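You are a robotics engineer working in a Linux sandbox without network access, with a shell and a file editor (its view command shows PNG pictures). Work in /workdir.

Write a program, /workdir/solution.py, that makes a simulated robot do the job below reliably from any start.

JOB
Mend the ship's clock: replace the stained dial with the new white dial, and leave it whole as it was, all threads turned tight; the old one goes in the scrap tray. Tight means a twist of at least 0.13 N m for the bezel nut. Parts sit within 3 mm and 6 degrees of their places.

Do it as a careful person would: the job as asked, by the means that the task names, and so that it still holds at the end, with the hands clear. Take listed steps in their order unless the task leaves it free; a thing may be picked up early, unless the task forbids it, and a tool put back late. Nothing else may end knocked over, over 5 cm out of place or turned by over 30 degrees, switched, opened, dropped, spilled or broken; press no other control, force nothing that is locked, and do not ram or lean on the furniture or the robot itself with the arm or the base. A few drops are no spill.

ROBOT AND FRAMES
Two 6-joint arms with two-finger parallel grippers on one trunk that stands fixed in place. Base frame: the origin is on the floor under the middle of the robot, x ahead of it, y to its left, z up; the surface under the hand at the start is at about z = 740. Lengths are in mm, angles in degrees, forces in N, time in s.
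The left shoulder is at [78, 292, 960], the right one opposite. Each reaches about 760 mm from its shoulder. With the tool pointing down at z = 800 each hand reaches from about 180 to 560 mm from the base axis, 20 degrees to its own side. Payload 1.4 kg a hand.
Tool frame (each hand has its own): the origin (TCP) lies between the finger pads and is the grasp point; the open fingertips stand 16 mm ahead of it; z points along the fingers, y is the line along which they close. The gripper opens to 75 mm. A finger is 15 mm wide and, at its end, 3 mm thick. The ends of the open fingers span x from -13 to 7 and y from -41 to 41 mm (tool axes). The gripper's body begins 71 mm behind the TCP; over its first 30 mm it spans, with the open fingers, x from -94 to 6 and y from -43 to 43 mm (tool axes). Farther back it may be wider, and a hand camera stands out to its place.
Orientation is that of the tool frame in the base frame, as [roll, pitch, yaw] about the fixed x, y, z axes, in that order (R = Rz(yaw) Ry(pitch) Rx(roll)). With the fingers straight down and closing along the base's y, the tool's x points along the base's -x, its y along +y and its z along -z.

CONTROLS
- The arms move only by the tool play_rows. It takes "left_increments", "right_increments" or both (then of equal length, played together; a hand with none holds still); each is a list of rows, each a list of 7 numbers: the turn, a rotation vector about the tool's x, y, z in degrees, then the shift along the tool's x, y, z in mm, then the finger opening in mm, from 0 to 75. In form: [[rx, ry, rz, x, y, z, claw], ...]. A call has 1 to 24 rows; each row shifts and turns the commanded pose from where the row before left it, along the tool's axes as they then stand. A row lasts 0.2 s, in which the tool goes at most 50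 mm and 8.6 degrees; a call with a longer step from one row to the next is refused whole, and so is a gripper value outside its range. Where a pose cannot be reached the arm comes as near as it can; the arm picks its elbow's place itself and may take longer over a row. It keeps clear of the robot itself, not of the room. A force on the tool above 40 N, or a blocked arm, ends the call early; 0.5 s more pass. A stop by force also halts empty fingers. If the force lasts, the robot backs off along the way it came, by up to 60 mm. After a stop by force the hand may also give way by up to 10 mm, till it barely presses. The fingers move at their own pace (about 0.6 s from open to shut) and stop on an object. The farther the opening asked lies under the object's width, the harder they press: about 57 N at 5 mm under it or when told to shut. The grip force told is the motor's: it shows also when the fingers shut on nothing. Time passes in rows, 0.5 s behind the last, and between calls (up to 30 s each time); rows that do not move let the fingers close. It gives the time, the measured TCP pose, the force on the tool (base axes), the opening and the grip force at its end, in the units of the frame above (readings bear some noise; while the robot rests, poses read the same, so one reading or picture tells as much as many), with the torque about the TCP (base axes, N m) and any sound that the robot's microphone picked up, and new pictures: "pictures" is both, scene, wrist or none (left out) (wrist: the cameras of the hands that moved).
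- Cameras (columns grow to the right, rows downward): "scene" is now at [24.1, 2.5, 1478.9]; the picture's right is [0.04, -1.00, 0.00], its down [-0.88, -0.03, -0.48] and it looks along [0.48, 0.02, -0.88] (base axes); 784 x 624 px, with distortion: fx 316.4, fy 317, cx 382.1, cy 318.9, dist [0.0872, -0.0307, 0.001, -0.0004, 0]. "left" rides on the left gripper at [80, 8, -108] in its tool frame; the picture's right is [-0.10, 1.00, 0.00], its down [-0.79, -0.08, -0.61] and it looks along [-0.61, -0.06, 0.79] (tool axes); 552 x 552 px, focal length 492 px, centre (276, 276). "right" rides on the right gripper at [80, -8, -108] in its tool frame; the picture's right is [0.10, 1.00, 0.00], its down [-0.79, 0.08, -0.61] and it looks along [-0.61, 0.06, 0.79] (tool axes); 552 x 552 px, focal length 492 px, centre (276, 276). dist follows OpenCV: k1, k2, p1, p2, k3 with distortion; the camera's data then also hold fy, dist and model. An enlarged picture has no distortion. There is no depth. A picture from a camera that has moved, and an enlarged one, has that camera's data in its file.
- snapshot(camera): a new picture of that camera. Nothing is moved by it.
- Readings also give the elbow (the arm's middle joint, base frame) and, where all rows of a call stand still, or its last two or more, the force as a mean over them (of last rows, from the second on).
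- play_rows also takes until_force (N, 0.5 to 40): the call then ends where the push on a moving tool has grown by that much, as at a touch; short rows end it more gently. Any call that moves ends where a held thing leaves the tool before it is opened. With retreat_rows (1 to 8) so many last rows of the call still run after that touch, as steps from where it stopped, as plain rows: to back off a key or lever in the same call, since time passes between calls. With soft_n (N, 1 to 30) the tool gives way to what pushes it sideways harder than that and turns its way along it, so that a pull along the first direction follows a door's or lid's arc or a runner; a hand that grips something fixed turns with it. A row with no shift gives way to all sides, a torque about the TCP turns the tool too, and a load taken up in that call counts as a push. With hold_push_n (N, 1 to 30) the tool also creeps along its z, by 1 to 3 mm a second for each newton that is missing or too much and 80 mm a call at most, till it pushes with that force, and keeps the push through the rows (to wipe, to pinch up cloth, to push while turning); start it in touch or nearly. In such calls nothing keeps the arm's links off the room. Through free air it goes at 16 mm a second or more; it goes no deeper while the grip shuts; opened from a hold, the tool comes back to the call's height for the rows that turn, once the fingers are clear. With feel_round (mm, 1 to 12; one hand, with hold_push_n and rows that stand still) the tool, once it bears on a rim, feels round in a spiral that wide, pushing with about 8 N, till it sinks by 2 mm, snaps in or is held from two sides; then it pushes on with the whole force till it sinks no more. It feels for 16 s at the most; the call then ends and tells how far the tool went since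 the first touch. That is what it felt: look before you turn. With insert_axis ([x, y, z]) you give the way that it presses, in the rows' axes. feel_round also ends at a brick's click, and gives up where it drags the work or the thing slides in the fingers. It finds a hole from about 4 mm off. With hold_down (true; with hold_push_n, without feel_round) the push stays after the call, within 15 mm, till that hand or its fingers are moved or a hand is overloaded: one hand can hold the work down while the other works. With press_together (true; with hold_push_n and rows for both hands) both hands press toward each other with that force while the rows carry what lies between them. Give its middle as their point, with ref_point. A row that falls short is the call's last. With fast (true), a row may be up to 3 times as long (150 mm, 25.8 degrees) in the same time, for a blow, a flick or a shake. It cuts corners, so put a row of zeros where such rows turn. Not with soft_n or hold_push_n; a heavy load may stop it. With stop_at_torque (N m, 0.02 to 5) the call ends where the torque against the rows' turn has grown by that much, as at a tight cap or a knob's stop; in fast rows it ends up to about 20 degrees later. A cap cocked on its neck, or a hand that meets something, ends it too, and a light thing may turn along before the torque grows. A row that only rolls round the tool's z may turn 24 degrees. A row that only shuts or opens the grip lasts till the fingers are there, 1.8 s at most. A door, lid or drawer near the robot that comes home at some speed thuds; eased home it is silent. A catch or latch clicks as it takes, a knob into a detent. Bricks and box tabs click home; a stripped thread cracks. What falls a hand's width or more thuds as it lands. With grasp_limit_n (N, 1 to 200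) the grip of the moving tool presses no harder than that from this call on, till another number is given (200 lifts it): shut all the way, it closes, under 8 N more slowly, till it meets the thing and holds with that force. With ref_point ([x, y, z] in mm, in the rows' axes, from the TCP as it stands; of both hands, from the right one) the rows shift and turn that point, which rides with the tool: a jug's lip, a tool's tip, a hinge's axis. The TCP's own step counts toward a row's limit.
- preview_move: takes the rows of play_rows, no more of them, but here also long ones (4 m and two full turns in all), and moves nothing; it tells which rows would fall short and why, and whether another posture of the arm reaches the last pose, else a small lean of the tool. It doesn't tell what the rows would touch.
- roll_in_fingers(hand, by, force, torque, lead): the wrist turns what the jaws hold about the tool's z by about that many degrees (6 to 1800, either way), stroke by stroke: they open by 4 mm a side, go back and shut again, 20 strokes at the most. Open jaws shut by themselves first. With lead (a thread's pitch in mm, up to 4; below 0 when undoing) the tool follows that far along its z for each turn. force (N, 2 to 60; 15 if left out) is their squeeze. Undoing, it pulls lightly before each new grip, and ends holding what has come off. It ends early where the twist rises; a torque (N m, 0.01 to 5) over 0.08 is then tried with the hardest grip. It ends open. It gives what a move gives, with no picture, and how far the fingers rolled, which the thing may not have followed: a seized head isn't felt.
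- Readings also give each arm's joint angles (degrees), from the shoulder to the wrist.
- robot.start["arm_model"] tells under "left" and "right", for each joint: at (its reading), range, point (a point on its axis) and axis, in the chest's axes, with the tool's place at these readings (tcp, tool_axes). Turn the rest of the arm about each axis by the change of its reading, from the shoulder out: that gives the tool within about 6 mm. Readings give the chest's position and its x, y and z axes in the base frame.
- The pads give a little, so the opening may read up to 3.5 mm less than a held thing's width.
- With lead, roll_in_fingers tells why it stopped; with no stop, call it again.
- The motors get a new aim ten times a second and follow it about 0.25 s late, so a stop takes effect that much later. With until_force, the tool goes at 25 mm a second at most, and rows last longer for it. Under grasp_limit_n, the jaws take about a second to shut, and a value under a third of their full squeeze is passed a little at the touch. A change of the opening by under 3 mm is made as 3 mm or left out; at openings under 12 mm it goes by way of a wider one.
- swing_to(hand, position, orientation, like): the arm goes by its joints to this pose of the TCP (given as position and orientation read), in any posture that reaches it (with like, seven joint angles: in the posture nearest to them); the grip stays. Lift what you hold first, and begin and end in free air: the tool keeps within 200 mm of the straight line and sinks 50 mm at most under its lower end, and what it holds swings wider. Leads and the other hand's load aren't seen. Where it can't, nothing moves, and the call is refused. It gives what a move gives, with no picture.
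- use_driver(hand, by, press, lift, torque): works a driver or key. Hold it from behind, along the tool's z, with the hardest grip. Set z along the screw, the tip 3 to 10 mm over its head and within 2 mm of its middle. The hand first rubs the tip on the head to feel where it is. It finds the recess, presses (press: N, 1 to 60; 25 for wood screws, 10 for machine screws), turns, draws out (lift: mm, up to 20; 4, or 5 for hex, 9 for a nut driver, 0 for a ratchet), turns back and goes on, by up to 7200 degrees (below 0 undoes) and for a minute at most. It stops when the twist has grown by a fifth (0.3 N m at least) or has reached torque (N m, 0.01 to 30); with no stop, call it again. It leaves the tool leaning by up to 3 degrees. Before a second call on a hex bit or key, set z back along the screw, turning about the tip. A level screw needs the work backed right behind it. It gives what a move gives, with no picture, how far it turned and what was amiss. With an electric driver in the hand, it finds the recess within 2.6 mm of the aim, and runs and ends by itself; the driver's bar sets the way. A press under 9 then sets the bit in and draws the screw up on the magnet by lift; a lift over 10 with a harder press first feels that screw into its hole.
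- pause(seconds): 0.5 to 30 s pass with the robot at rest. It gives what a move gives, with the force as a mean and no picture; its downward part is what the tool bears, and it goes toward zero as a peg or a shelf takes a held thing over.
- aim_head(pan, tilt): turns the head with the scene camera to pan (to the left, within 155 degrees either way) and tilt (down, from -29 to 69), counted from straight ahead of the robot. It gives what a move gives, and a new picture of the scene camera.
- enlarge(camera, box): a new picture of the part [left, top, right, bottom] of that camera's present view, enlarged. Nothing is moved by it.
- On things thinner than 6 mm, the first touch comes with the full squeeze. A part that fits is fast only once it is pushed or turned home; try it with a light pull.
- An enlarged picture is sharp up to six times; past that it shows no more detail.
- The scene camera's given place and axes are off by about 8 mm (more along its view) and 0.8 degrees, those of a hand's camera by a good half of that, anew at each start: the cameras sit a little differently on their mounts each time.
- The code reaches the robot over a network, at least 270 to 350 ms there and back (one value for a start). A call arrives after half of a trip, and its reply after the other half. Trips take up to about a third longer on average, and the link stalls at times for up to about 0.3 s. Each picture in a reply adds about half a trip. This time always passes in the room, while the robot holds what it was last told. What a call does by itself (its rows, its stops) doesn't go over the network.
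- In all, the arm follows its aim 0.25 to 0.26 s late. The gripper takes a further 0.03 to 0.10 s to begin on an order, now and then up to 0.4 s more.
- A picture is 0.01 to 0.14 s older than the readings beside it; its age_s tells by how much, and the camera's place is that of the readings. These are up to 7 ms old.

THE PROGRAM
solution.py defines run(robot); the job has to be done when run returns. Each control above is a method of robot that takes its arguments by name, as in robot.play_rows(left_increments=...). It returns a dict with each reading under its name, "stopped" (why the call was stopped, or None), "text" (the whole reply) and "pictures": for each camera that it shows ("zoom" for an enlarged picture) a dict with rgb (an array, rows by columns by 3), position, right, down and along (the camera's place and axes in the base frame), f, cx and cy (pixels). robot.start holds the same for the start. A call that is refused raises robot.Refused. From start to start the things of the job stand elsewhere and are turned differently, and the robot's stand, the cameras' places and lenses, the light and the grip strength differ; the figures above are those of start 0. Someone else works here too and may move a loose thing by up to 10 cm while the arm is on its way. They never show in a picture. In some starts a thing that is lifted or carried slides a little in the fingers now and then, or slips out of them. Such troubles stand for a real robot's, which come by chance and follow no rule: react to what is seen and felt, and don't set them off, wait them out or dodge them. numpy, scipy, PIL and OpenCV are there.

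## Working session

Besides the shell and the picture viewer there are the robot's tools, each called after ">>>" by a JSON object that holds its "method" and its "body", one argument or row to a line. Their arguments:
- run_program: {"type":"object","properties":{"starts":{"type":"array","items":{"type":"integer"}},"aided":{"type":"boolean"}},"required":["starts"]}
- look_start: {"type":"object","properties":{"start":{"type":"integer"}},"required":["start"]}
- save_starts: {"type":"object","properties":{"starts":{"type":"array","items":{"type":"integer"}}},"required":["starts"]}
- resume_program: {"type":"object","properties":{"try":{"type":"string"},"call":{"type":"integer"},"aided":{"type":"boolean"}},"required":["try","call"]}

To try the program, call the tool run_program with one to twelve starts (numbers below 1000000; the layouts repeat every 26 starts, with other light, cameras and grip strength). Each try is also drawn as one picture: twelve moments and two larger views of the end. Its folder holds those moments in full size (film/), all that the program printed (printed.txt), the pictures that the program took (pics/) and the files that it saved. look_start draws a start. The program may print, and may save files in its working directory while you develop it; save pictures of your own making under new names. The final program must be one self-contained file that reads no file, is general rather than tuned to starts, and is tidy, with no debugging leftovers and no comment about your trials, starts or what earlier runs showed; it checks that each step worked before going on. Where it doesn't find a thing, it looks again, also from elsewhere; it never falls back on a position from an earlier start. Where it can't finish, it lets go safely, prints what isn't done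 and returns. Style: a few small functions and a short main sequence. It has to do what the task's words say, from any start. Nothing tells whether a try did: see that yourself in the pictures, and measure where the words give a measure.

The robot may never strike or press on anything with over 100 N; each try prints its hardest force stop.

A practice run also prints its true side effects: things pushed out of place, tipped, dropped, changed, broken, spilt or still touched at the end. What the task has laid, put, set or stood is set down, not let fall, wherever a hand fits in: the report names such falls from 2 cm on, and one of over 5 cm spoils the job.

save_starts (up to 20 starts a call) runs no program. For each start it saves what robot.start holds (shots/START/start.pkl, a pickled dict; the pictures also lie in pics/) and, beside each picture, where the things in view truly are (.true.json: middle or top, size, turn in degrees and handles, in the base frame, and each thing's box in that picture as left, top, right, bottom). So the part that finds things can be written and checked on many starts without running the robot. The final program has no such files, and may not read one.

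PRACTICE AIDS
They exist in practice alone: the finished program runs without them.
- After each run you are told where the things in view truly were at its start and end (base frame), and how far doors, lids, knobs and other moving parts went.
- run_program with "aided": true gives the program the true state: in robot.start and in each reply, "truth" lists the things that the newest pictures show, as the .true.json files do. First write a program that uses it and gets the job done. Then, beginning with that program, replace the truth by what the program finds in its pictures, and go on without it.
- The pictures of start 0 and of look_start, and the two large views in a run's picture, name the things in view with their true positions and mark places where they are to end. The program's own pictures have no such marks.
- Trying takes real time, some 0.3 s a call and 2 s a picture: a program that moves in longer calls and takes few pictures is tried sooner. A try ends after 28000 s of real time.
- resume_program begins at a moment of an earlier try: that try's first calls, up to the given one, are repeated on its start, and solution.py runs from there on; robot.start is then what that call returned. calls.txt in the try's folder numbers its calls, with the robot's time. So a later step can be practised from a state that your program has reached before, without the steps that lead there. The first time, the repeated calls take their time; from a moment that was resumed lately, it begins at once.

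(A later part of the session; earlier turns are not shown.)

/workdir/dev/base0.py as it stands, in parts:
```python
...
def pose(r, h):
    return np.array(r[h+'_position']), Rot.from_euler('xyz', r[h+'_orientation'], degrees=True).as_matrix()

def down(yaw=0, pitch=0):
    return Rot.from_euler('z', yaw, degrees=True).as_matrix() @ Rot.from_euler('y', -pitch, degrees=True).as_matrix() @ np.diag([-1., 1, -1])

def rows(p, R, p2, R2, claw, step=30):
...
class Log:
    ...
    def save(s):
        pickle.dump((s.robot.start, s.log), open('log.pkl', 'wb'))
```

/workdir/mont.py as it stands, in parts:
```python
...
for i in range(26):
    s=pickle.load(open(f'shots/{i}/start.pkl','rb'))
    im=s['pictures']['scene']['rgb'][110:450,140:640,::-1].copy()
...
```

```bash
cd /workdir; cat > dev/vis.py <<'E'
import numpy as np, cv2, pickle
from scipy.spatial.transform import Rotation as Rot
from numpy.linalg import inv, norm
np.set_printoptions(precision=2, suppress=True, linewidth=170)

def frame(p=(0,0,0), rv=(0,0,0)):
    T=np.eye(4); T[:3,:3]=Rot.from_rotvec(rv,degrees=True).as_matrix(); T[:3,3]=p; return T
def unframe(T):
    return np.r_[T[:3,3],Rot.from_matrix(T[:3,:3]).as_rotvec(degrees=True)]
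def apply(T,P): return np.asarray(P)@T[:3,:3].T+T[:3,3]
def reading(r,h):
    T=np.eye(4); T[:3,:3]=Rot.from_euler('xyz',r[h+'_orientation'],degrees=True).as_matrix(); T[:3,3]=r[h+'_position']; return T
def campose(p):
    T=np.eye(4); T[:3,:3]=Rot.from_matrix(np.array([p['right'],p['down'],p['along']]).T).as_matrix(); T[:3,3]=p['position']; return T

class View:
    def __init__(s,p):
        s.rgb=p['rgb']; s.f=p['f']; s.c=np.array([p['cx'],p['cy']])-0.5; s.T=campose(p)
        L=np.log(cv2.GaussianBlur(s.rgb.astype(np.float32),(0,0),0.8)+20)
        m=L.mean(2,keepdims=True); s.feat=np.dstack([m,2*(L[...,0]-L[...,1]),1.5*((L[...,0]+L[...,1])/2-L[...,2])])
        s.gx=cv2.Sobel(s.feat,cv2.CV_32F,1,0)/8; s.gy=cv2.Sobel(s.feat,cv2.CV_32F,0,1)/8
        s.free=np.ones(s.rgb.shape[:2],np.uint8)
    def px(s,P): return P[...,:2]/P[...,2:]*s.f+s.c
    def strength(s,uv,n):
        u,v=uv[...,0].astype(np.float32),uv[...,1].astype(np.float32)
        g=cv2.remap(s.gx,u,v,cv2.INTER_LINEAR)*n[:,None,:1]+cv2.remap(s.gy,u,v,cv2.INTER_LINEAR)*n[:,None,1:]
        return g

def ring(x,y,r,z,n=None,a0=0,a1=360):
    n=n or int(max(20,r*2.5)*(a1-a0)/360+1)
    a=np.radians(a0+(a1-a0)*(np.arange(n)+.5)/n); c,s=np.cos(a),np.sin(a)
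    return np.c_[x+r*c,y+r*s,np.full(n,z),-s,c,0*a]
def line(a,b,n=None):
    a,b=np.array(a,float),np.array(b,float); n=n or int(norm(b-a)/2+1)
    return np.c_[a+np.outer((np.arange(n)+.5)/n,b-a),np.tile((b-a)/norm(b-a),(n,1))]
def sides(x,y,r,z0,z1,eye,n=None):
    d=eye[:2]-(x,y); a=np.arctan2(d[1],d[0]); b=np.arccos(min(1,r/norm(d)))
    return np.vstack([line((x+r*np.cos(t),y+r*np.sin(t),z0),(x+r*np.cos(t),y+r*np.sin(t),z1),n) for t in (a-b,a+b)])
def visible(P,eye,solids):
    d=eye-P; d/=norm(d,axis=1)[:,None]
    Q=P[:,None]+d[:,None]*np.r_[np.arange(0,20,1.),np.arange(20,110,2.5)][:,None]
    hid=np.zeros(len(P),bool)
    for x,y,r,z0,z1,b in solids:
        q=np.hypot(Q[...,0]-x,Q[...,1]-y)
        hid|=((q<r-.3)&(q>b+.3 if b else True)&(Q[...,2]>z0-.01)&(Q[...,2]<z1-.3)).any(1)
    return ~hid
def project(v,T,E):
    P=apply(T,E[:,:3]); uv=v.px(P); t=v.px(P+0.1*E[:,3:6]@T[:3,:3].T)-uv
    t/=norm(t,axis=1)[:,None]+1e-9
    return uv,np.c_[-t[:,1],t[:,0]]
def inside(v,uv,m=3):
    h,w=v.free.shape; ok=(uv[:,0]>m)&(uv[:,1]>m)&(uv[:,0]<w-1-m)&(uv[:,1]<h-1-m)
    ij=np.clip(uv,0,[w-1,h-1]).astype(int)
    return ok&(v.free[ij[:,1],ij[:,0]]>0)
def match(v,uv,n,reach):
    d=np.arange(-2*reach,2*reach+1)/2
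    t=np.c_[n[:,1],-n[:,0]]
    g=norm(sum(v.strength(uv[:,None]+n[:,None]*d[:,None]+k*t[:,None],n) for k in(-1.5,0,1.5))/3,axis=2)
    peak=np.zeros_like(g); peak[:,1:-1]=(g[:,1:-1]>=g[:,2:])&(g[:,1:-1]>g[:,:-2])
    sc=peak*g/(g+.08)*np.exp(-.5*(d/(.6*reach))**2)
    k=np.clip(sc.argmax(1),1,len(d)-2); i=np.arange(len(k))
    a,b,c=g[i,k-1],g[i,k],g[i,k+1]
    off=d[k]+.25*np.clip((a-c)/np.minimum(a-2*b+c,-1e-6),-1,1)
    return off,peak[i,k]*b**2/(b**2+.03**2)
def search(v,T,model,span,turns=(0,),scales=(1,),tol=2):
    eye=inv(T)[:3,3]; E,S=model(eye)[:2]; E=E[visible(E[:,:3],eye,S)]
    maps=[]; tot=np.sqrt((v.gx**2+v.gy**2).sum(2))
    for a in np.arange(8)*np.pi/8:
        g=norm(v.gx*np.cos(a)+v.gy*np.sin(a),axis=2)
        m=(g/(tot+1e-6))**6*g/(g+.04)
        m=cv2.GaussianBlur(cv2.dilate(m.astype(np.float32),np.ones((2*tol+1,)*2)),(0,0),tol*.6)
        maps.append(np.pad(np.where(v.free,m,.3),1,constant_values=.3))
    maps=np.array(maps); best=(-1,T); sh=np.arange(-span,span+1,tol); h,w=maps.shape[1:]
    mid=E[:,:3].mean(0)
    for a in turns:
      for k in scales:
        T1=T@frame(rv=(0,0,a)); T1[:3,3]+=apply(T1,mid)*(k-1)
        uv,n=project(v,T1,E); o=np.round(np.arctan2(n[:,1],n[:,0])/np.pi*8).astype(int)%8
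        U=np.clip(np.round(uv[:,:1]).astype(int)+1+sh,0,w-1); V=np.clip(np.round(uv[:,1:]).astype(int)+1+sh,0,h-1)
        sc=maps[o[:,None,None],V[:,:,None],U[:,None,:]].mean(0)
        j,i=np.unravel_index(sc.argmax(),sc.shape)
        if sc[j,i]>best[0]:
            T1[:2,3]+=np.array([sh[i],sh[j]])*apply(T1,mid)[2]/v.f; best=(sc[j,i],T1)
    return best
def fit(v,T,model,sigma,reaches=(10,8,6,4,3,3,2,2),T0=None):
    T0=T if T0 is None else T0; W=np.diag(1/np.array(sigma,float)**2)
    for reach in reaches:
        eye=inv(T)[:3,3]; E,S=model(eye)[:2]; E=E[visible(E[:,:3],eye,S)]
        uv,n=project(v,T,E); ok=inside(v,uv); E,uv,n=E[ok],uv[ok],n[ok]
        off,w=match(v,uv,n,reach)
        J=np.stack([((v.px(apply(T@frame(e[:3],e[3:]),E[:,:3]))-uv)*n).sum(1)/.01 for e in np.eye(6)*.01],1)
        x=np.zeros(6); x0=unframe(inv(T)@T0)
        for it in range(6):
            ww=w/(1+((off-J@x)/(.2*reach+.2))**2)**2/3
            H=J.T@(J*ww[:,None])+W; x=np.linalg.solve(H,J.T@(ww*off)+W@x0)
        T=T@frame(x[:3],x[3:])
    return T,np.mean(w*(abs(off-J@x)<1.2)),inv(H)
def draw(v,T,model,k=2):
    im=cv2.resize(v.rgb[...,::-1],None,fx=k,fy=k,interpolation=cv2.INTER_CUBIC)
    eye=inv(T)[:3,3]; E,S=model(eye)[:2]; E=E[visible(E[:,:3],eye,S)]
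    uv,n=project(v,T,E)
    for p,o in zip((uv+.5)*k-.5,inside(v,uv)): cv2.circle(im,tuple(int(x*16) for x in p),16,(255,0,255) if o else (128,128,128),-1,cv2.LINE_AA,4)
    return im
def dark_mask(v):
    x=cv2.GaussianBlur(v.rgb,(0,0),2).astype(float); m=((x.max(2)<75)&(x.max(2)-x.min(2)<20)).astype(np.uint8)
    n,lab=cv2.connectedComponents(cv2.morphologyEx(m,cv2.MORPH_OPEN,np.ones((5,5))))
    m=np.isin(lab,[l for l in np.unique(lab[-3]) if l]).astype(np.uint8)
    v.free=1-cv2.dilate(m,np.ones((13,13)))
POSTS=[(71*np.cos(a),71*np.sin(a)) for a in np.radians([30,150,270])]
E
cat > dev/geo1.py <<'E'
import sys; sys.path.insert(0,'dev')
from vis import *
from scipy.optimize import least_squares
G=dict(fl_r=70,fl_z=3,ear_r=10,eye_y=82,eye_r=11,eye_h=5,bz_r=60,bz_z=75,bi_r=55,bi_z=76,seam_r=60,seam_z=44,post_r=4,nut_r=9.7,nut_z=89,nh_r=3,nh_z=89,di_r=47,di_z=55,dj_r=44,dj_z=55,hub_r=6,hub_z=64)
def model(eye,G=G):
    g=type('g',(),G); E={}
    E['fl']=ring(0,0,g.fl_r,g.fl_z,150)
    E['eye']=ring(0,g.eye_y,g.eye_r,g.fl_z,20,-30,210); E['eyeh']=ring(0,g.eye_y,g.eye_h,g.fl_z,20)
    E['bz']=ring(0,0,g.bz_r,g.bz_z,150); E['bi']=ring(0,0,g.bi_r,g.bi_z,150); E['seam']=ring(0,0,g.seam_r,g.seam_z,150)
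    E['di']=ring(0,0,g.di_r,g.di_z,100);E['dj']=ring(0,0,g.dj_r,g.dj_z,100);E['hub']=ring(0,0,g.hub_r,g.hub_z,20)
    E['side']=sides(0,0,g.bz_r,10,74,eye,20)
    S=[(0,0,69,0,2.5,0),(0,0,59.5,0,44,0),(0,0,59.5,44,74.5,55.5)]
    for i,(x,y) in enumerate(POSTS):
        a=np.degrees(np.arctan2(y,x))
        E['ear%d'%i]=ring(x,y,g.ear_r,g.fl_z,14,a-80,a+80); E['post%d'%i]=sides(x,y,g.post_r,8,68,eye,20)
        E['nut%d'%i]=ring(x,y,g.nut_r,g.nut_z,30); E['nh%d'%i]=ring(x,y,g.nh_r,g.nh_z,20)
        S+=[(x,y,10,0,3.5,0),(x,y,3.8,0,70,0),(x,y,9.3,70,88,0),(x*.88,y*.88,8,70,74,0)]
    return np.vstack(list(E.values())),S,np.concatenate([[k]*len(e) for k,e in E.items()])
if __name__=='__main__':
  views=[]
  for run,c,yaw in (('008_start22',(364.4,46.8),-74),):
    st,log=pickle.load(open(f'runs/{run}/log.pkl','rb'))
    C=frame((*c,740),(0,0,yaw))
    for n,k,r in log[9:]:
        for cam,p in r['pictures'].items():
            if cam in('scene','zoom'): continue
            v=View(p); dark_mask(v); T=inv(v.T)@C
            sc,T=search(v,T,model,70,(-6,-3,0,3,6),(.96,1,1.04),3)
            T,q,_=fit(v,T,model,[20]*3+[5]*3)
            print(cam,sc,q,unframe(inv(C)@v.T@T)); views.append([v,T])
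  keys=list(G)
  for rep in range(6):
    data=[]
    for v,T in views:
        eye=inv(T)[:3,3]; E,S,_=model(eye); uv,n=project(v,T,E); ok=visible(E[:,:3],eye,S)&inside(v,uv)
        off,w=match(v,uv[ok],n[ok],[6,5,4,3,3,2][rep]); data.append((ok,uv[ok]+n[ok]*off[:,None],n[ok],np.sqrt(w),eye))
    g0=np.array([G[k] for k in keys],float)
    def res(x):
        g=dict(zip(keys,x[:len(keys)])); o=[(x[:len(keys)]-g0)*.3,[(g['nh_z']-89)*100]]
        for i,((v,T),(ok,tg,n,w,eye)) in enumerate(zip(views,data)):
            e=x[len(keys)+6*i:][:6]; E=model(eye,g)[0][ok]
            o.append(((v.px(apply(T@frame(e[:3],e[3:]),E[:,:3]))-tg)*n).sum(1)*w)
        return np.concatenate(o)
    s=least_squares(res,np.r_[g0,np.zeros(6*len(views))],loss='cauchy',f_scale=.7,max_nfev=8)
    G.update(zip(keys,s.x[:len(keys)]))
    for i,vt in enumerate(views): e=s.x[len(keys)+6*i:][:6]; vt[1]=vt[1]@frame(e[:3],e[3:])
    print({k:round(float(x),2) for k,x in G.items()},np.median(abs(s.fun)))
  for v,T in views: print(unframe(inv(C)@v.T@T))
  cv2.imwrite('tmp/a.png',np.hstack([draw(*views[i],model)[:800,150:950] for i in (3,5)]))
E
time python3 dev/geo1.py
```

```text
left 0.7058088 0.5190082545358691 [ -7.61 -14.12   6.16  -4.2    0.22   0.51]
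left 0.67092496 0.5309177148048728 [ -6.16 -10.02   7.63  -4.15   0.37   1.24]
left 0.73292077 0.520571967003166 [-11.61 -11.43   6.2   -3.8    0.43   1.33]
left 0.6813366 0.3997374842976083 [-9.04 -6.85  5.37 -0.51  0.9   3.43]
left 0.7483779 0.4969397712638357 [-12.59  -7.52   8.01  -3.14   1.06   1.04]
left 0.6541691 0.4258550624418278 [-11.41  -4.03   6.8   -0.74   0.44   3.21]
left 0.7339094 0.5242602075465507 [ -5.5  -11.42   6.05  -3.88   0.53   1.29]
left 0.6646287 0.40061292818082284 [-3.03 -7.38  7.09 -0.96  0.61  0.37]
left 0.71492136 0.5983800628576637 [ -8.6  -14.81  -2.04  -4.05   0.11  -0.92]
left 0.6686066 0.5040675791118568 [  6.46  -1.69 -10.69  -0.76  -0.68   2.73]
right 0.76661897 0.6280008783047674 [-3.6   6.14 -0.29  1.29 -0.09  1.2 ]
left 0.72652453 0.5161265438877481 [-13.4  -11.94   3.69  -1.82   0.67   1.9 ]
{'fl_r': 70.3, 'fl_z': 3.68, 'ear_r': 11.12, 'eye_y': 82.64, 'eye_r': 11.2, 'eye_h': 4.86, 'bz_r': 59.85, 'bz_z': 74.75, 'bi_r': 54.13, 'bi_z': 75.9, 'seam_r': 60.02, 'seam_z': 44.8, 'post_r': 4.04, 'nut_r': 9.88, 'nut_z': 88.72, 'nh_r': 2.35, 'nh_z': 89.0, 'di_r': 47.9, 'di_z': 55.54, 'dj_r': 44.83, 'dj_z': 54.77, 'hub_r': 5.86, 'hub_z': 63.44} 0.5464965525239133
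{'fl_r': 70.33, 'fl_z': 3.65, 'ear_r': 11.25, 'eye_y': 82.89, 'eye_r': 11.56, 'eye_h': 4.86, 'bz_r': 59.87, 'bz_z': 74.66, 'bi_r': 53.47, 'bi_z': 74.85, 'seam_r': 60.07, 'seam_z': 45.03, 'post_r': 4.05, 'nut_r': 9.91, 'nut_z': 88.67, 'nh_r': 2.34, 'nh_z': 89.0, 'di_r': 47.99, 'di_z': 55.45, 'dj_r': 44.92, 'dj_z': 54.68, 'hub_r': 5.88, 'hub_z': 63.31} 0.3889410992409259
{'fl_r': 70.25, 'fl_z': 3.63, 'ear_r': 11.26, 'eye_y': 82.79, 'eye_r': 11.53, 'eye_h': 5.02, 'bz_r': 59.87, 'bz_z': 74.64, 'bi_r': 53.39, 'bi_z': 74.76, 'seam_r': 60.04, 'seam_z': 45.11, 'post_r': 4.05, 'nut_r': 9.9, 'nut_z': 88.69, 'nh_r': 2.34, 'nh_z': 89.0, 'di_r': 47.98, 'di_z': 55.44, 'dj_r': 44.91, 'dj_z': 54.71, 'hub_r': 5.88, 'hub_z': 63.36} 0.31781134099225217
{'fl_r': 70.24, 'fl_z': 3.67, 'ear_r': 11.25, 'eye_y': 82.7, 'eye_r': 10.97, 'eye_h': 5.03, 'bz_r': 59.88, 'bz_z': 74.65, 'bi_r': 53.39, 'bi_z': 74.77, 'seam_r': 60.06, 'seam_z': 45.18, 'post_r': 4.05, 'nut_r': 9.92, 'nut_z': 88.72, 'nh_r': 2.38, 'nh_z': 89.0, 'di_r': 47.99, 'di_z': 55.45, 'dj_r': 44.92, 'dj_z': 54.71, 'hub_r': 5.88, 'hub_z': 63.37} 0.30029807556979105
{'fl_r': 70.24, 'fl_z': 3.71, 'ear_r': 11.25, 'eye_y': 82.69, 'eye_r': 10.91, 'eye_h': 5.03, 'bz_r': 59.88, 'bz_z': 74.64, 'bi_r': 53.39, 'bi_z': 74.77, 'seam_r': 60.06, 'seam_z': 45.18, 'post_r': 4.06, 'nut_r': 9.92, 'nut_z': 88.71, 'nh_r': 2.38, 'nh_z': 89.0, 'di_r': 47.99, 'di_z': 55.45, 'dj_r': 44.92, 'dj_z': 54.71, 'hub_r': 5.88, 'hub_z': 63.38} 0.30327383089778015
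{'fl_r': 70.22, 'fl_z': 3.76, 'ear_r': 11.25, 'eye_y': 82.71, 'eye_r': 10.79, 'eye_h': 5.03, 'bz_r': 59.88, 'bz_z': 74.65, 'bi_r': 53.38, 'bi_z': 74.79, 'seam_r': 60.05, 'seam_z': 45.21, 'post_r': 4.04, 'nut_r': 9.91, 'nut_z': 88.72, 'nh_r': 2.38, 'nh_z': 89.0, 'di_r': 47.99, 'di_z': 55.46, 'dj_r': 44.92, 'dj_z': 54.72, 'hub_r': 5.87, 'hub_z': 63.38} 0.2613177097444755
[ -7.58 -13.83   6.41  -3.84   0.42   1.02]
[-6.09 -9.69  7.85 -3.76  0.22  1.24]
[-11.61 -11.58   6.77  -3.99   0.33   1.26]
[ -9.55 -10.93   7.79  -3.9    0.24   0.99]
[-12.41  -7.98   8.42  -3.87   0.43   1.33]
[-11.95  -7.56   7.69  -3.87   0.65   1.14]
[ -5.58 -11.38   6.58  -3.62   0.5    1.09]
[-3.66 -8.05  7.95 -2.13  1.19  1.37]
[ -8.2  -14.2   -2.56  -3.98   0.15  -0.25]
[ 6.01 -3.63 -9.81 -1.46 -1.1   1.71]
[-3.61  5.91  0.02  1.25 -0.03  1.46]
[-14.02 -14.23   5.53  -3.92   0.63   1.02]
real	0m59.325s
user	1m5.775s
sys	0m0.604s
```

View /workdir/tmp/a.png

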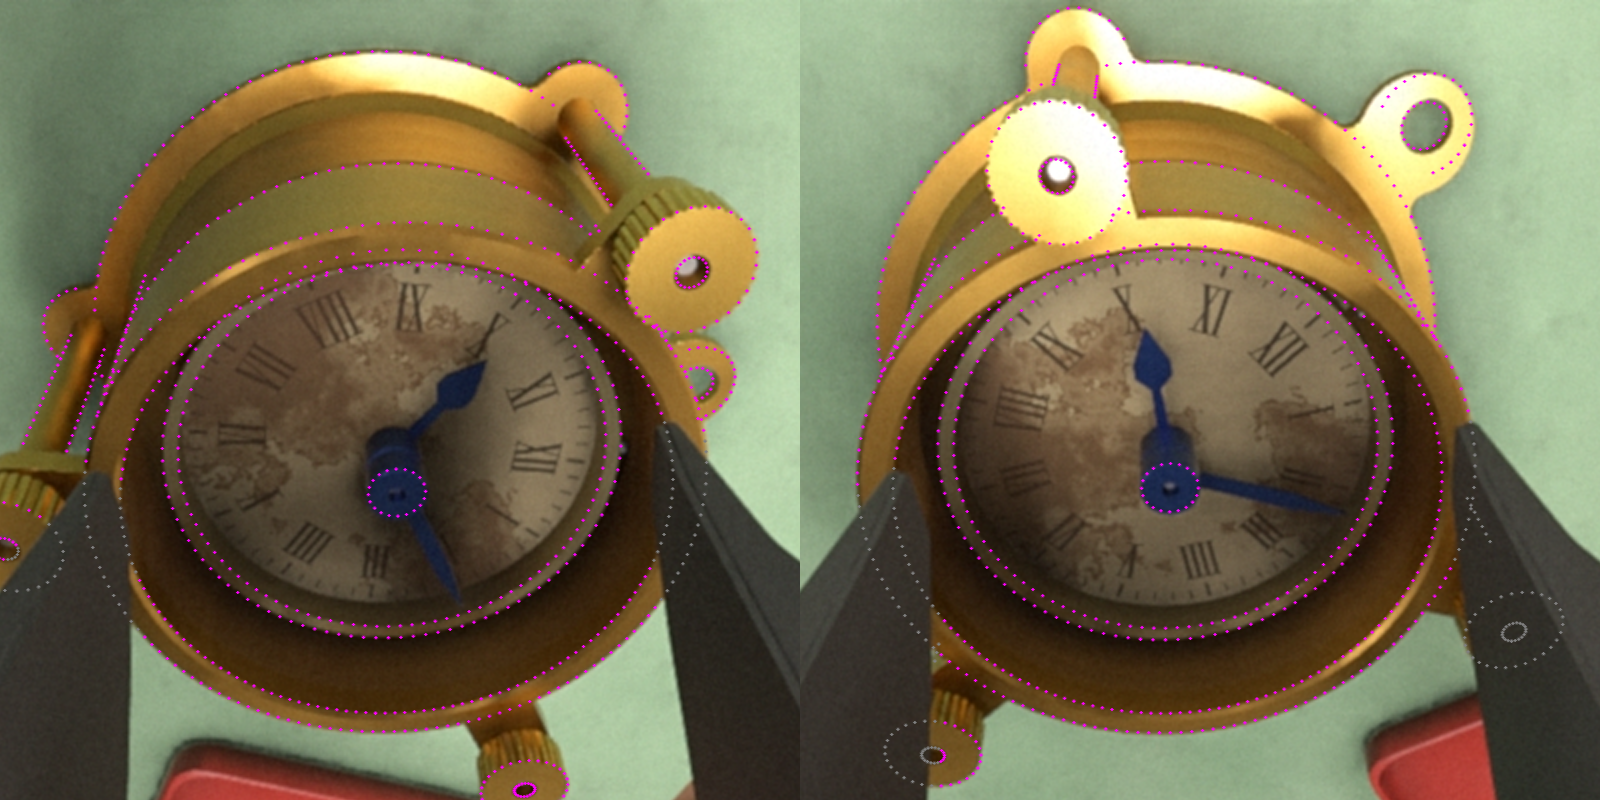

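```bash
cd /workdir; cat > dev/fing0.py <<'E'
import sys; sys.path.insert(0,'dev')
from vis import *
st,log=pickle.load(open('runs/008_start22/log.pkl','rb'))
ims=[]
for i in (2,3,4):
    p=log[i][2]['pictures']['left']; g=(255*(p['rgb'][170:552,:,::-1]/255.)**.5).astype(np.uint8)
    ims.append(g)
    print(unframe(inv(reading(log[i][2],'left'))@campose(p)), log[i][2]['left_width'])
print(unframe(inv(reading(st,'right'))@campose(st['pictures']['right'])))
a=cv2.resize(ims[0],None,fx=2.5,fy=2.5,interpolation=cv2.INTER_CUBIC)
b=cv2.resize(ims[2],None,fx=2.5,fy=2.5,interpolation=cv2.INTER_CUBIC)
cv2.imwrite('tmp/a.png',np.vstack([a[:760],b[:760]]))
E
python3 dev/fing0.py
```

```text
[  80.71    8.24 -107.48  -28.51  -31.44   91.78] 75.0
[  80.61    8.29 -107.53  -28.46  -31.41   91.69] 40.0
[  80.61    8.19 -107.53  -28.46  -31.4    91.7 ] 19.9
[  79.14   -7.5  -108.01  -30.58  -27.79   81.14]
```

View /workdir/tmp/a.png

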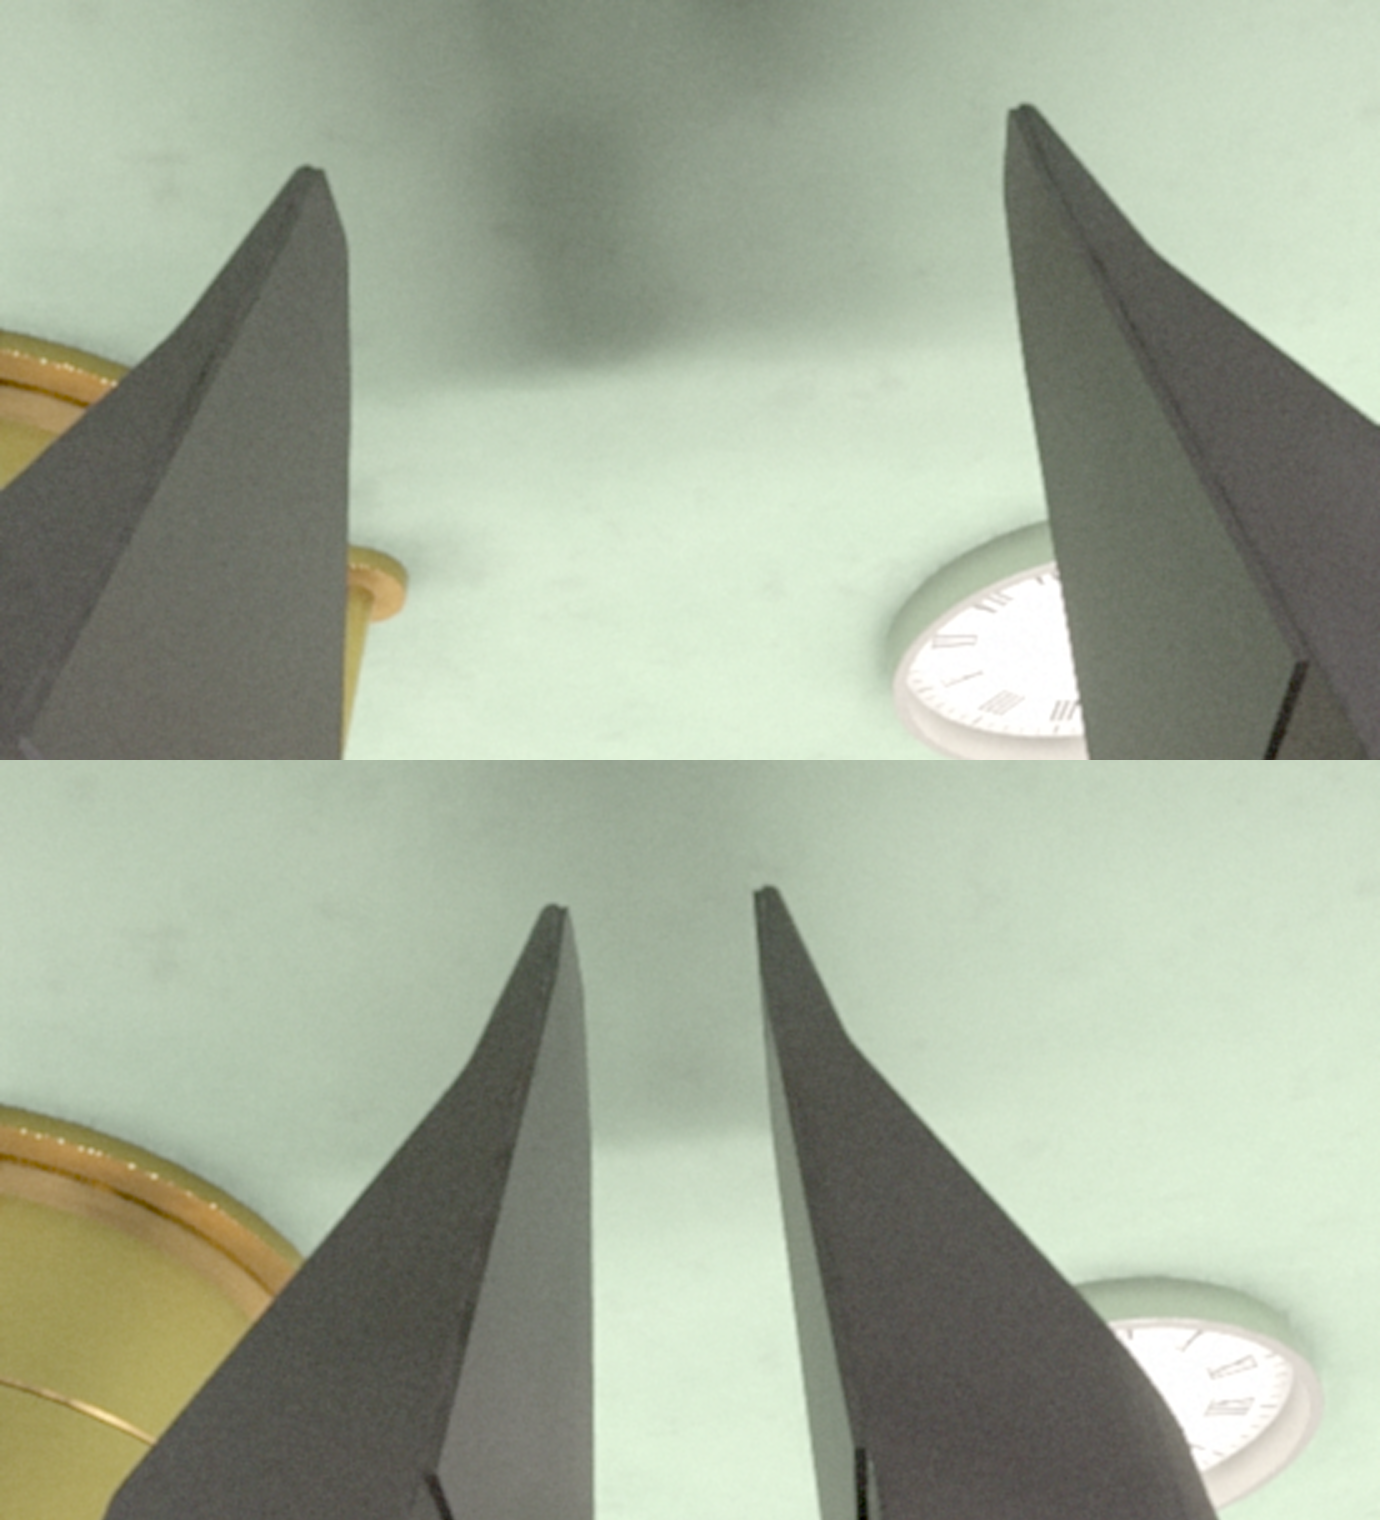

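```bash
cd /workdir; cat > dev/fing1.py <<'E'
import sys; sys.path.insert(0,'dev')
from vis import *
from scipy.optimize import least_squares
st,log=pickle.load(open('runs/008_start22/log.pkl','rb'))
p=log[2][2]['pictures']['left']; v=View(p); T=inv(v.T)@reading(log[2][2],'left')
obs={'tip':[(307,166),(1025,104),(553,145),(768,126)],'itip':[(324,171),(1009,110),(568,148),(754,131)],'kink':[(178,331),(1155,250),(470,310),(850,278)],'ic':[(347,245),(1003,180),(583,230),(762,205)]}
def res(x):
    o=[x[:3]*.02]
    for i,(k,ob) in enumerate(obs.items()):
        a=x[3+3*i:6+3*i]
        P=np.array([(a[0],s*(w/2+a[1]),a[2]) for w in(75,19.9) for s in(-1,1)])
        o.append((v.px(apply(T@frame(x[:3]),P))-(np.array(ob)/2.5+(0,170)-.5)).ravel())
    return np.concatenate(o)
s=least_squares(res,np.r_[0,0,0,[0,0,10]*4]); print(s.x.reshape(-1,3),s.fun)
Tt=T@frame(s.x[:3])
def back(uv,y=None,x=None):
    C=inv(Tt); d=C[:3,:3]@np.r_[(np.array(uv)/2.5+(0,170)-.5-v.c)/v.f,1]; o=C[:3,3]
    return o+d*((y-o[1])/d[1] if y is not None else (x-o[0])/d[0])
for uv in [(324,171),(347,245),(350,400),(348,550),(343,760),(20,735)]: print(back(uv,y=-37.5))
for uv in [(1009,110),(1003,180),(1016,300),(1050,520),(1089,760),(1305,660)]: print(back(uv,y=37.5))
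for uv in [(178,331),(0,490),(1380,427)]: print(back(uv,x=s.x[9]))
E
python3 dev/fing1.py
```

```text
[[ -0.01  -1.91   0.01]
 [ 10.47   1.78   6.77]
 [  9.58   0.26   7.24]
 [  9.78   7.76 -19.46]
 [ -0.69   0.39   7.45]] [-0.   -0.04  0.    0.07 -0.3   0.3   0.28  0.16 -0.2  -0.    0.17 -0.03 -0.98  0.35  0.36  0.35 -0.01  0.1   0.55  0.5  -0.69  0.1   1.81 -1.39 -1.09 -0.71  0.02  0.33
 -1.55  0.88  3.32 -0.43 -3.07 -0.28  1.16]
[  9.76 -37.5    6.43]
[ -0.14 -37.5    5.93]
[-12.19 -37.5   -7.22]
[-22.15 -37.5  -20.4 ]
[-34.52 -37.5  -37.86]
[ 16.02 -37.5  -65.55]
[10.1  37.5   6.59]
[ 0.72 37.5   7.11]
[-8.65 37.5  -2.69]
[-21.18  37.5  -23.28]
[-32.42  37.5  -43.38]
[ 20.3  37.5 -68.2]
[  9.78 -45.3  -19.7 ]
[  9.78 -53.99 -38.71]
[  9.78  55.18 -42.06]
```

```bash
cd /workdir; cat > dev/fing2.py <<'E'
import sys; sys.path.insert(0,'dev')
from vis import *
from scipy.optimize import least_squares
sh=np.array([-5.5,0,9.])
outer=np.array([(10.4,2.4,6.5),(9.8,7.8,-19.5),(9.8,17,-40)])+sh
inner=np.array([(9.8,0,6.7),(0.3,0,6.7),(-10,0,-4.5),(-21.7,0,-22),(-33,0,-39)])+sh
tip=np.array([(10.4,0,6.9),(10.4,2.2,6.9)])+sh
V=np.vstack([outer,inner,tip])
SEG=[(0,1,14),(1,2,14),(3,4,6),(4,5,8),(5,6,8),(6,7,8),(8,9,4)]
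def mk(w,V):
    def model(eye):
        E=np.vstack([line(V[a],V[b],n) for a,b,n in SEG]); E[:,1]+=w/2
        return np.vstack([E,E*[1,-1,1,1,-1,1]]),[]
    return model
views=[]
def add(r,h,tag):
    v=View(r['pictures'][h]); T0=inv(v.T)@reading(r,h); w=r[h+'_width']; m=mk(w,V)
    sc,T=search(v,T0,m,40,(0,),(.88,.91,.94,.97,1,1.03,1.06,1.09,1.12),2)
    T,q,_=fit(v,T,m,[8]*3+[.5]*3,(6,4,3,3,2),T0)
    views.append([v,T,T0,w,tag]); return sc,q
for i in range(26):
    st=pickle.load(open(f'shots/{i}/start.pkl','rb'))
    for h in('left','right'): add(st,h,(i,h))
st,log=pickle.load(open('runs/008_start22/log.pkl','rb'))
for i in (2,3,4): add(log[i][2],'left',(22,'left'))
tags=sorted({x[4] for x in views})
for rep in range(4):
    data=[]
    for v,T,T0,w,tag in views:
        E,_=mk(w,V)(0); uv,n=project(v,T,E); off,ww=match(v,uv,n,[4,3,3,2][rep]); data.append((uv+n*off[:,None],n,np.sqrt(ww)))
    V0=V.copy(); nv=V.size
    def res(x):
        Vx=x[:nv].reshape(-1,3); o=[(x[:nv]-V0.ravel())*.3,Vx[3:8,1]*5]; e=x[nv:].reshape(-1,6)
        o.append((e*np.array([.1,.1,.1,1,1,1])).ravel()); o.append(e.mean(0)*np.array([5,5,5,50,50,50]))
        cache={}
        for (v,T,T0,w,tag),(tg,n,ww) in zip(views,data):
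            if w not in cache: cache[w]=mk(w,Vx)(0)[0][:,:3]
            ee=e[tags.index(tag)]
            r=((v.px(apply(frame(ee[:3],ee[3:])@T0,cache[w]))-tg)*n).sum(1)*ww
            o.append(np.sign(r)*.6*np.sqrt(np.log1p((r/.6)**2)))
        return np.concatenate(o)
    e0=np.zeros((len(tags),6))
    for v,T,T0,w,tag in views: e0[tags.index(tag)]=unframe(T@inv(T0))
    s=least_squares(res,np.r_[V.ravel(),e0.ravel()],max_nfev=5)
    V=s.x[:nv].reshape(-1,3); e=s.x[nv:].reshape(-1,6)
    for x in views: ee=e[tags.index(x[4])]; x[1]=frame(ee[:3],ee[3:])@x[2]
    print(np.median(abs(s.fun)),e.mean(0),e.std(0))
print(repr(V)); print(e[::3])
print(np.mean([unframe(inv(x[2])) for x in views if x[4][1]=='left'],0),np.std([unframe(inv(x[2])) for x in views if x[4][1]=='left'],0))
print(np.mean([unframe(inv(x[2])) for x in views if x[4][1]=='right'],0))
cv2.imwrite('tmp/a.png',np.vstack([np.hstack([draw(views[i][0],views[i][1],mk(views[i][3],V))[330:780,100:1000] for i in ii]) for ii in ((0,1),(4,9),(-1,-2))]))
E
time python3 dev/fing2.py
```

```text
0.13821952512919536 [ 0.05 -0.01 -0.02  0.    0.02  0.03] [3.03 2.41 4.73 0.31 0.29 0.25]
0.13665091869111626 [ 0.04 -0.04  0.01  0.    0.02  0.03] [3.06 2.43 4.74 0.33 0.29 0.25]
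0.13166238038033956 [ 0.05 -0.04  0.01  0.    0.02  0.03] [3.06 2.44 4.75 0.33 0.29 0.25]
0.12736248902341016 [ 0.05 -0.03  0.01  0.    0.02  0.03] [3.05 2.44 4.75 0.33 0.3  0.25]
array([[  6.85,   2.26,  16.11],
       [  6.69,   7.39, -11.55],
       [  6.51,  16.55, -32.85],
       [  4.68,   0.13,  15.72],
       [ -4.37,   0.18,  15.68],
       [-16.71,   0.14,   1.95],
       [-20.55,   0.4 ,  -2.21],
       [-26.4 ,   0.72,  -9.01],
       [  5.96,   0.08,  15.46],
       [  6.41,   2.31,  16.07]])
[[ 3.92  0.59 -2.71 -0.12 -0.26 -0.1 ]
 [-0.84  4.47  4.94  0.31  0.18  0.11]
 [ 6.89  2.25 -3.56  0.43 -0.09  0.36]
 [-2.09  2.51 -2.94 -0.71  0.42  0.  ]
 [-0.4  -0.11 -6.71  0.36 -0.36  0.08]
 [ 3.83  0.43  6.11 -0.23  0.05  0.31]
 [ 0.87 -1.66 -1.6   0.19  0.14  0.27]
 [-4.44  2.76 -2.23 -0.15  0.04 -0.2 ]
 [-3.72 -4.57 -3.48 -0.04  0.03  0.19]
 [ 3.65  0.    5.62  0.1   0.49 -0.21]
 [ 0.49  3.06  6.52 -0.1   0.17 -0.01]
 [ 4.37 -1.91  2.39  0.29 -0.48 -0.08]
 [-2.76 -4.35  1.9  -0.14  0.06  0.26]
 [-4.31  2.05 -1.11  0.64 -0.4  -0.  ]
 [ 2.05 -2.84 -5.17 -0.33 -0.41  0.21]
 [-2.22 -2.67 -1.29 -0.12 -0.22 -0.23]
 [-1.56  1.66 -1.96  0.07  0.19  0.63]
 [-0.62  1.64  1.54 -0.32 -0.03  0.24]]
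[  80.03    7.87 -107.42  -28.44  -31.37   91.78] [0.73 0.66 0.18 0.06 0.06 0.07]
[  79.69   -7.77 -108.05  -30.56  -27.72   81.13]
real	0m24.807s
user	0m28.433s
sys	0m1.563s
```

View /workdir/tmp/a.png

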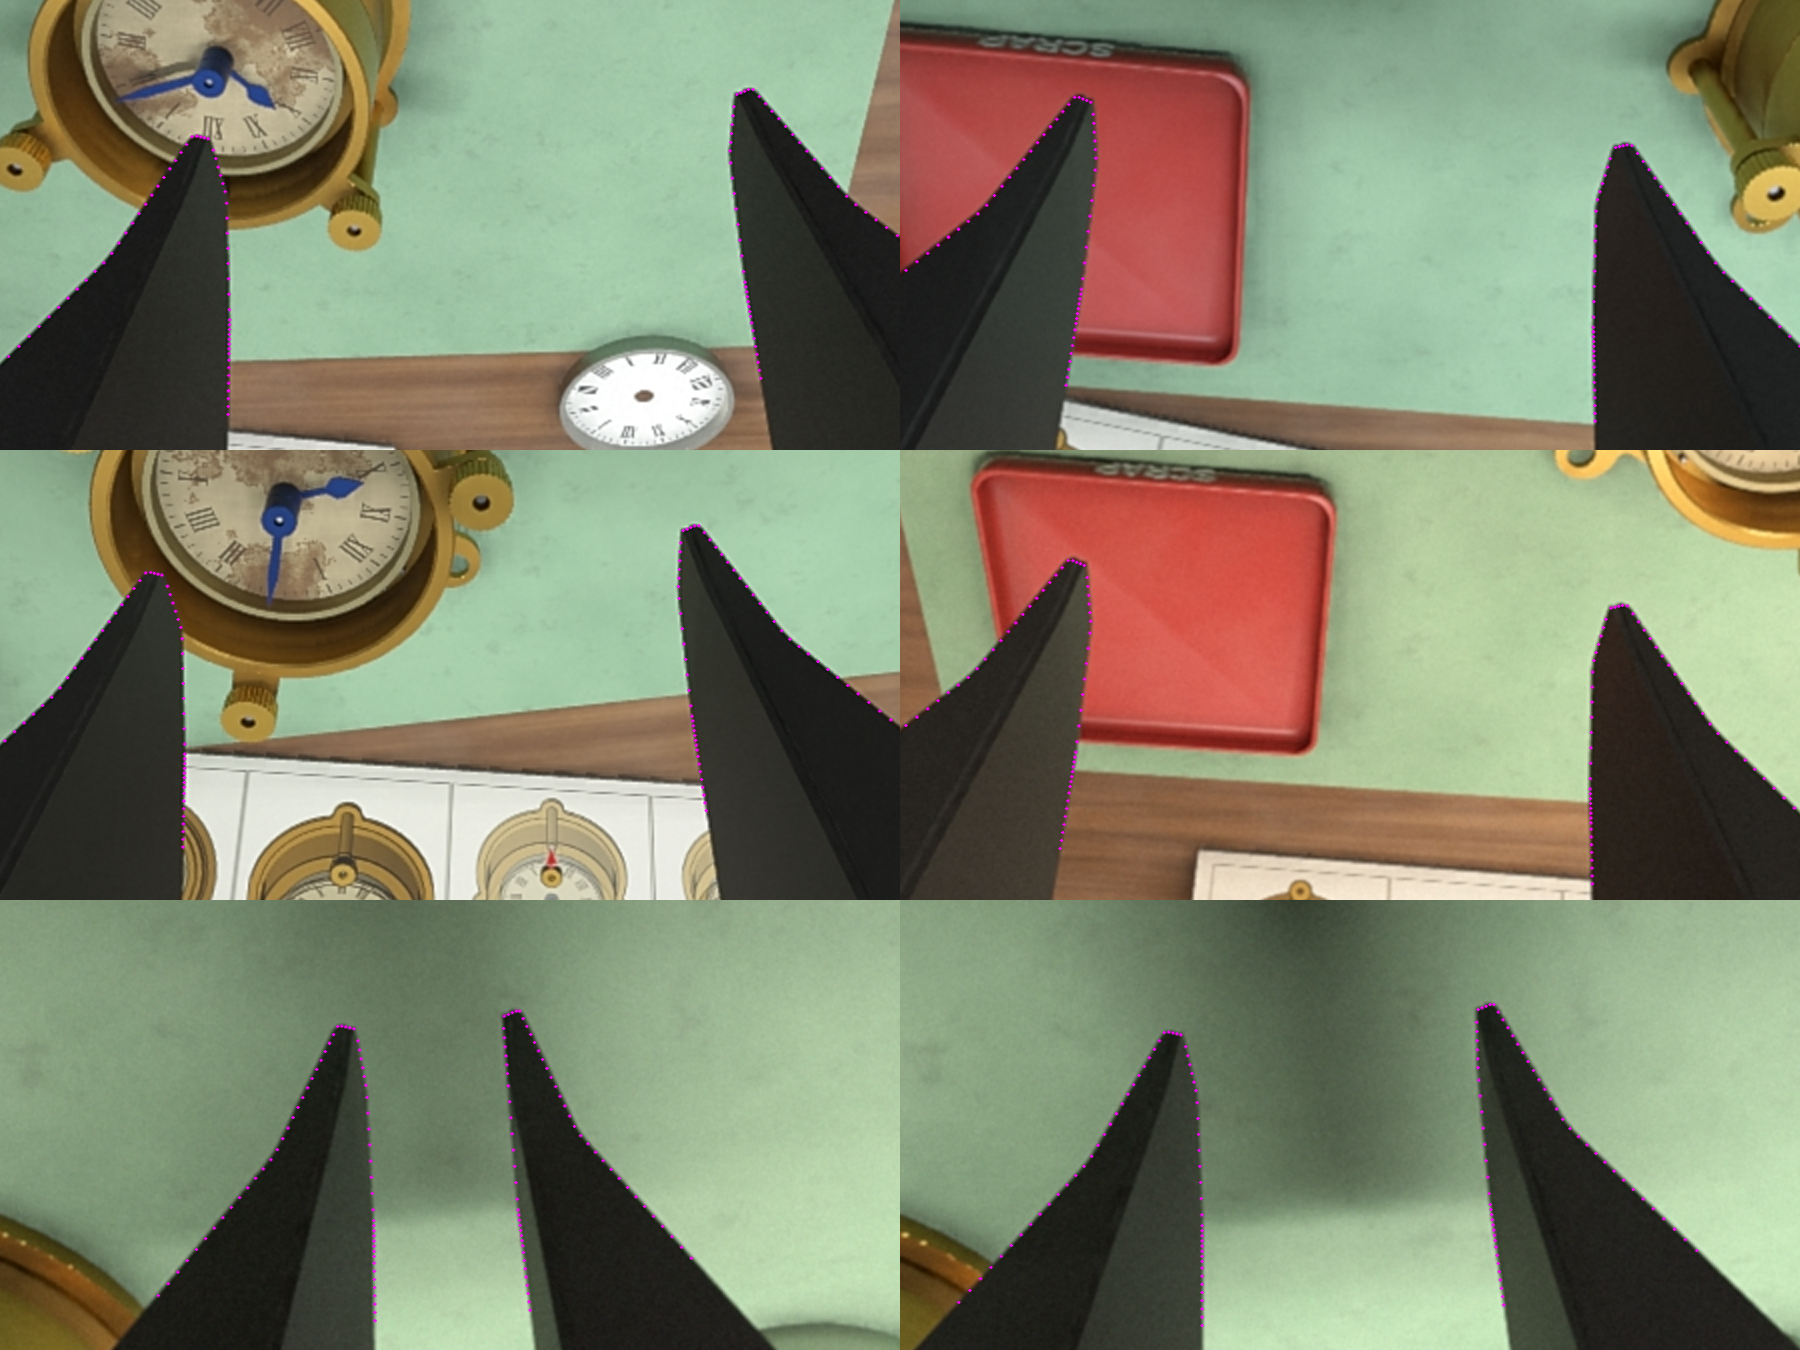

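```bash
cd /workdir; cat > dev/e3.py <<'E'
def run(robot):
    L = Log(robot)
    cmd = {h: pose(L.r, h) for h in ('left', 'right')}
    def go(h, p2, R2, claw=75, pic=None, **k):
        p, R = cmd[h]
        rr = rows(p, R, np.array(p2, float), R2, claw, 40) + [[0,0,0,0,0,0,claw]]*2
        for i in range(0, len(rr), 24):
            if pic and i+24 >= len(rr): k['pictures'] = pic
            L.play_rows(**{h+'_increments': rr[i:i+24]}, **k)
        cmd[h] = np.array(p2, float), R2
    T = robot.start['truth']
    c = np.mean([x['centre'] for x in T if x['name'] == 'bezel nut'], 0); c[2] = 0
    go('right', [280, -330, 980], down())
    for h, s in (('left', 1), ('right', -1)):
        a = np.degrees(np.arctan2(c[1]-300*s, c[0]-60))
        for yaw in (0, -50, -100, 0, 50, 100, 0):
            R = down(a+yaw)
            for back, z in ((80, 910), (35, 865)):
                go(h, c + R[:, 0]*back + [0, 0, z], R, pic='wrist')
        for d in ((3,0,0),(-3,0,0),(0,3,0),(0,-3,0),(0,0,3),(0,0,-3)):
            go(h, c + R[:, 0]*35 + [0, 0, 865] + np.array(d)*4, R)
            go(h, c + R[:, 0]*35 + [0, 0, 865], R, pic='wrist')
        go(h, c + down(a)[:, 0]*120 + [0, 0, 850], down(a, 20), pic='wrist')
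        go(h, [280, 330*s, 980], down())
    L.aim_head(pan=0, tilt=55)
    L.save()
E
cat dev/base0.py dev/e3.py > solution.py
```

```text
(no output)
```

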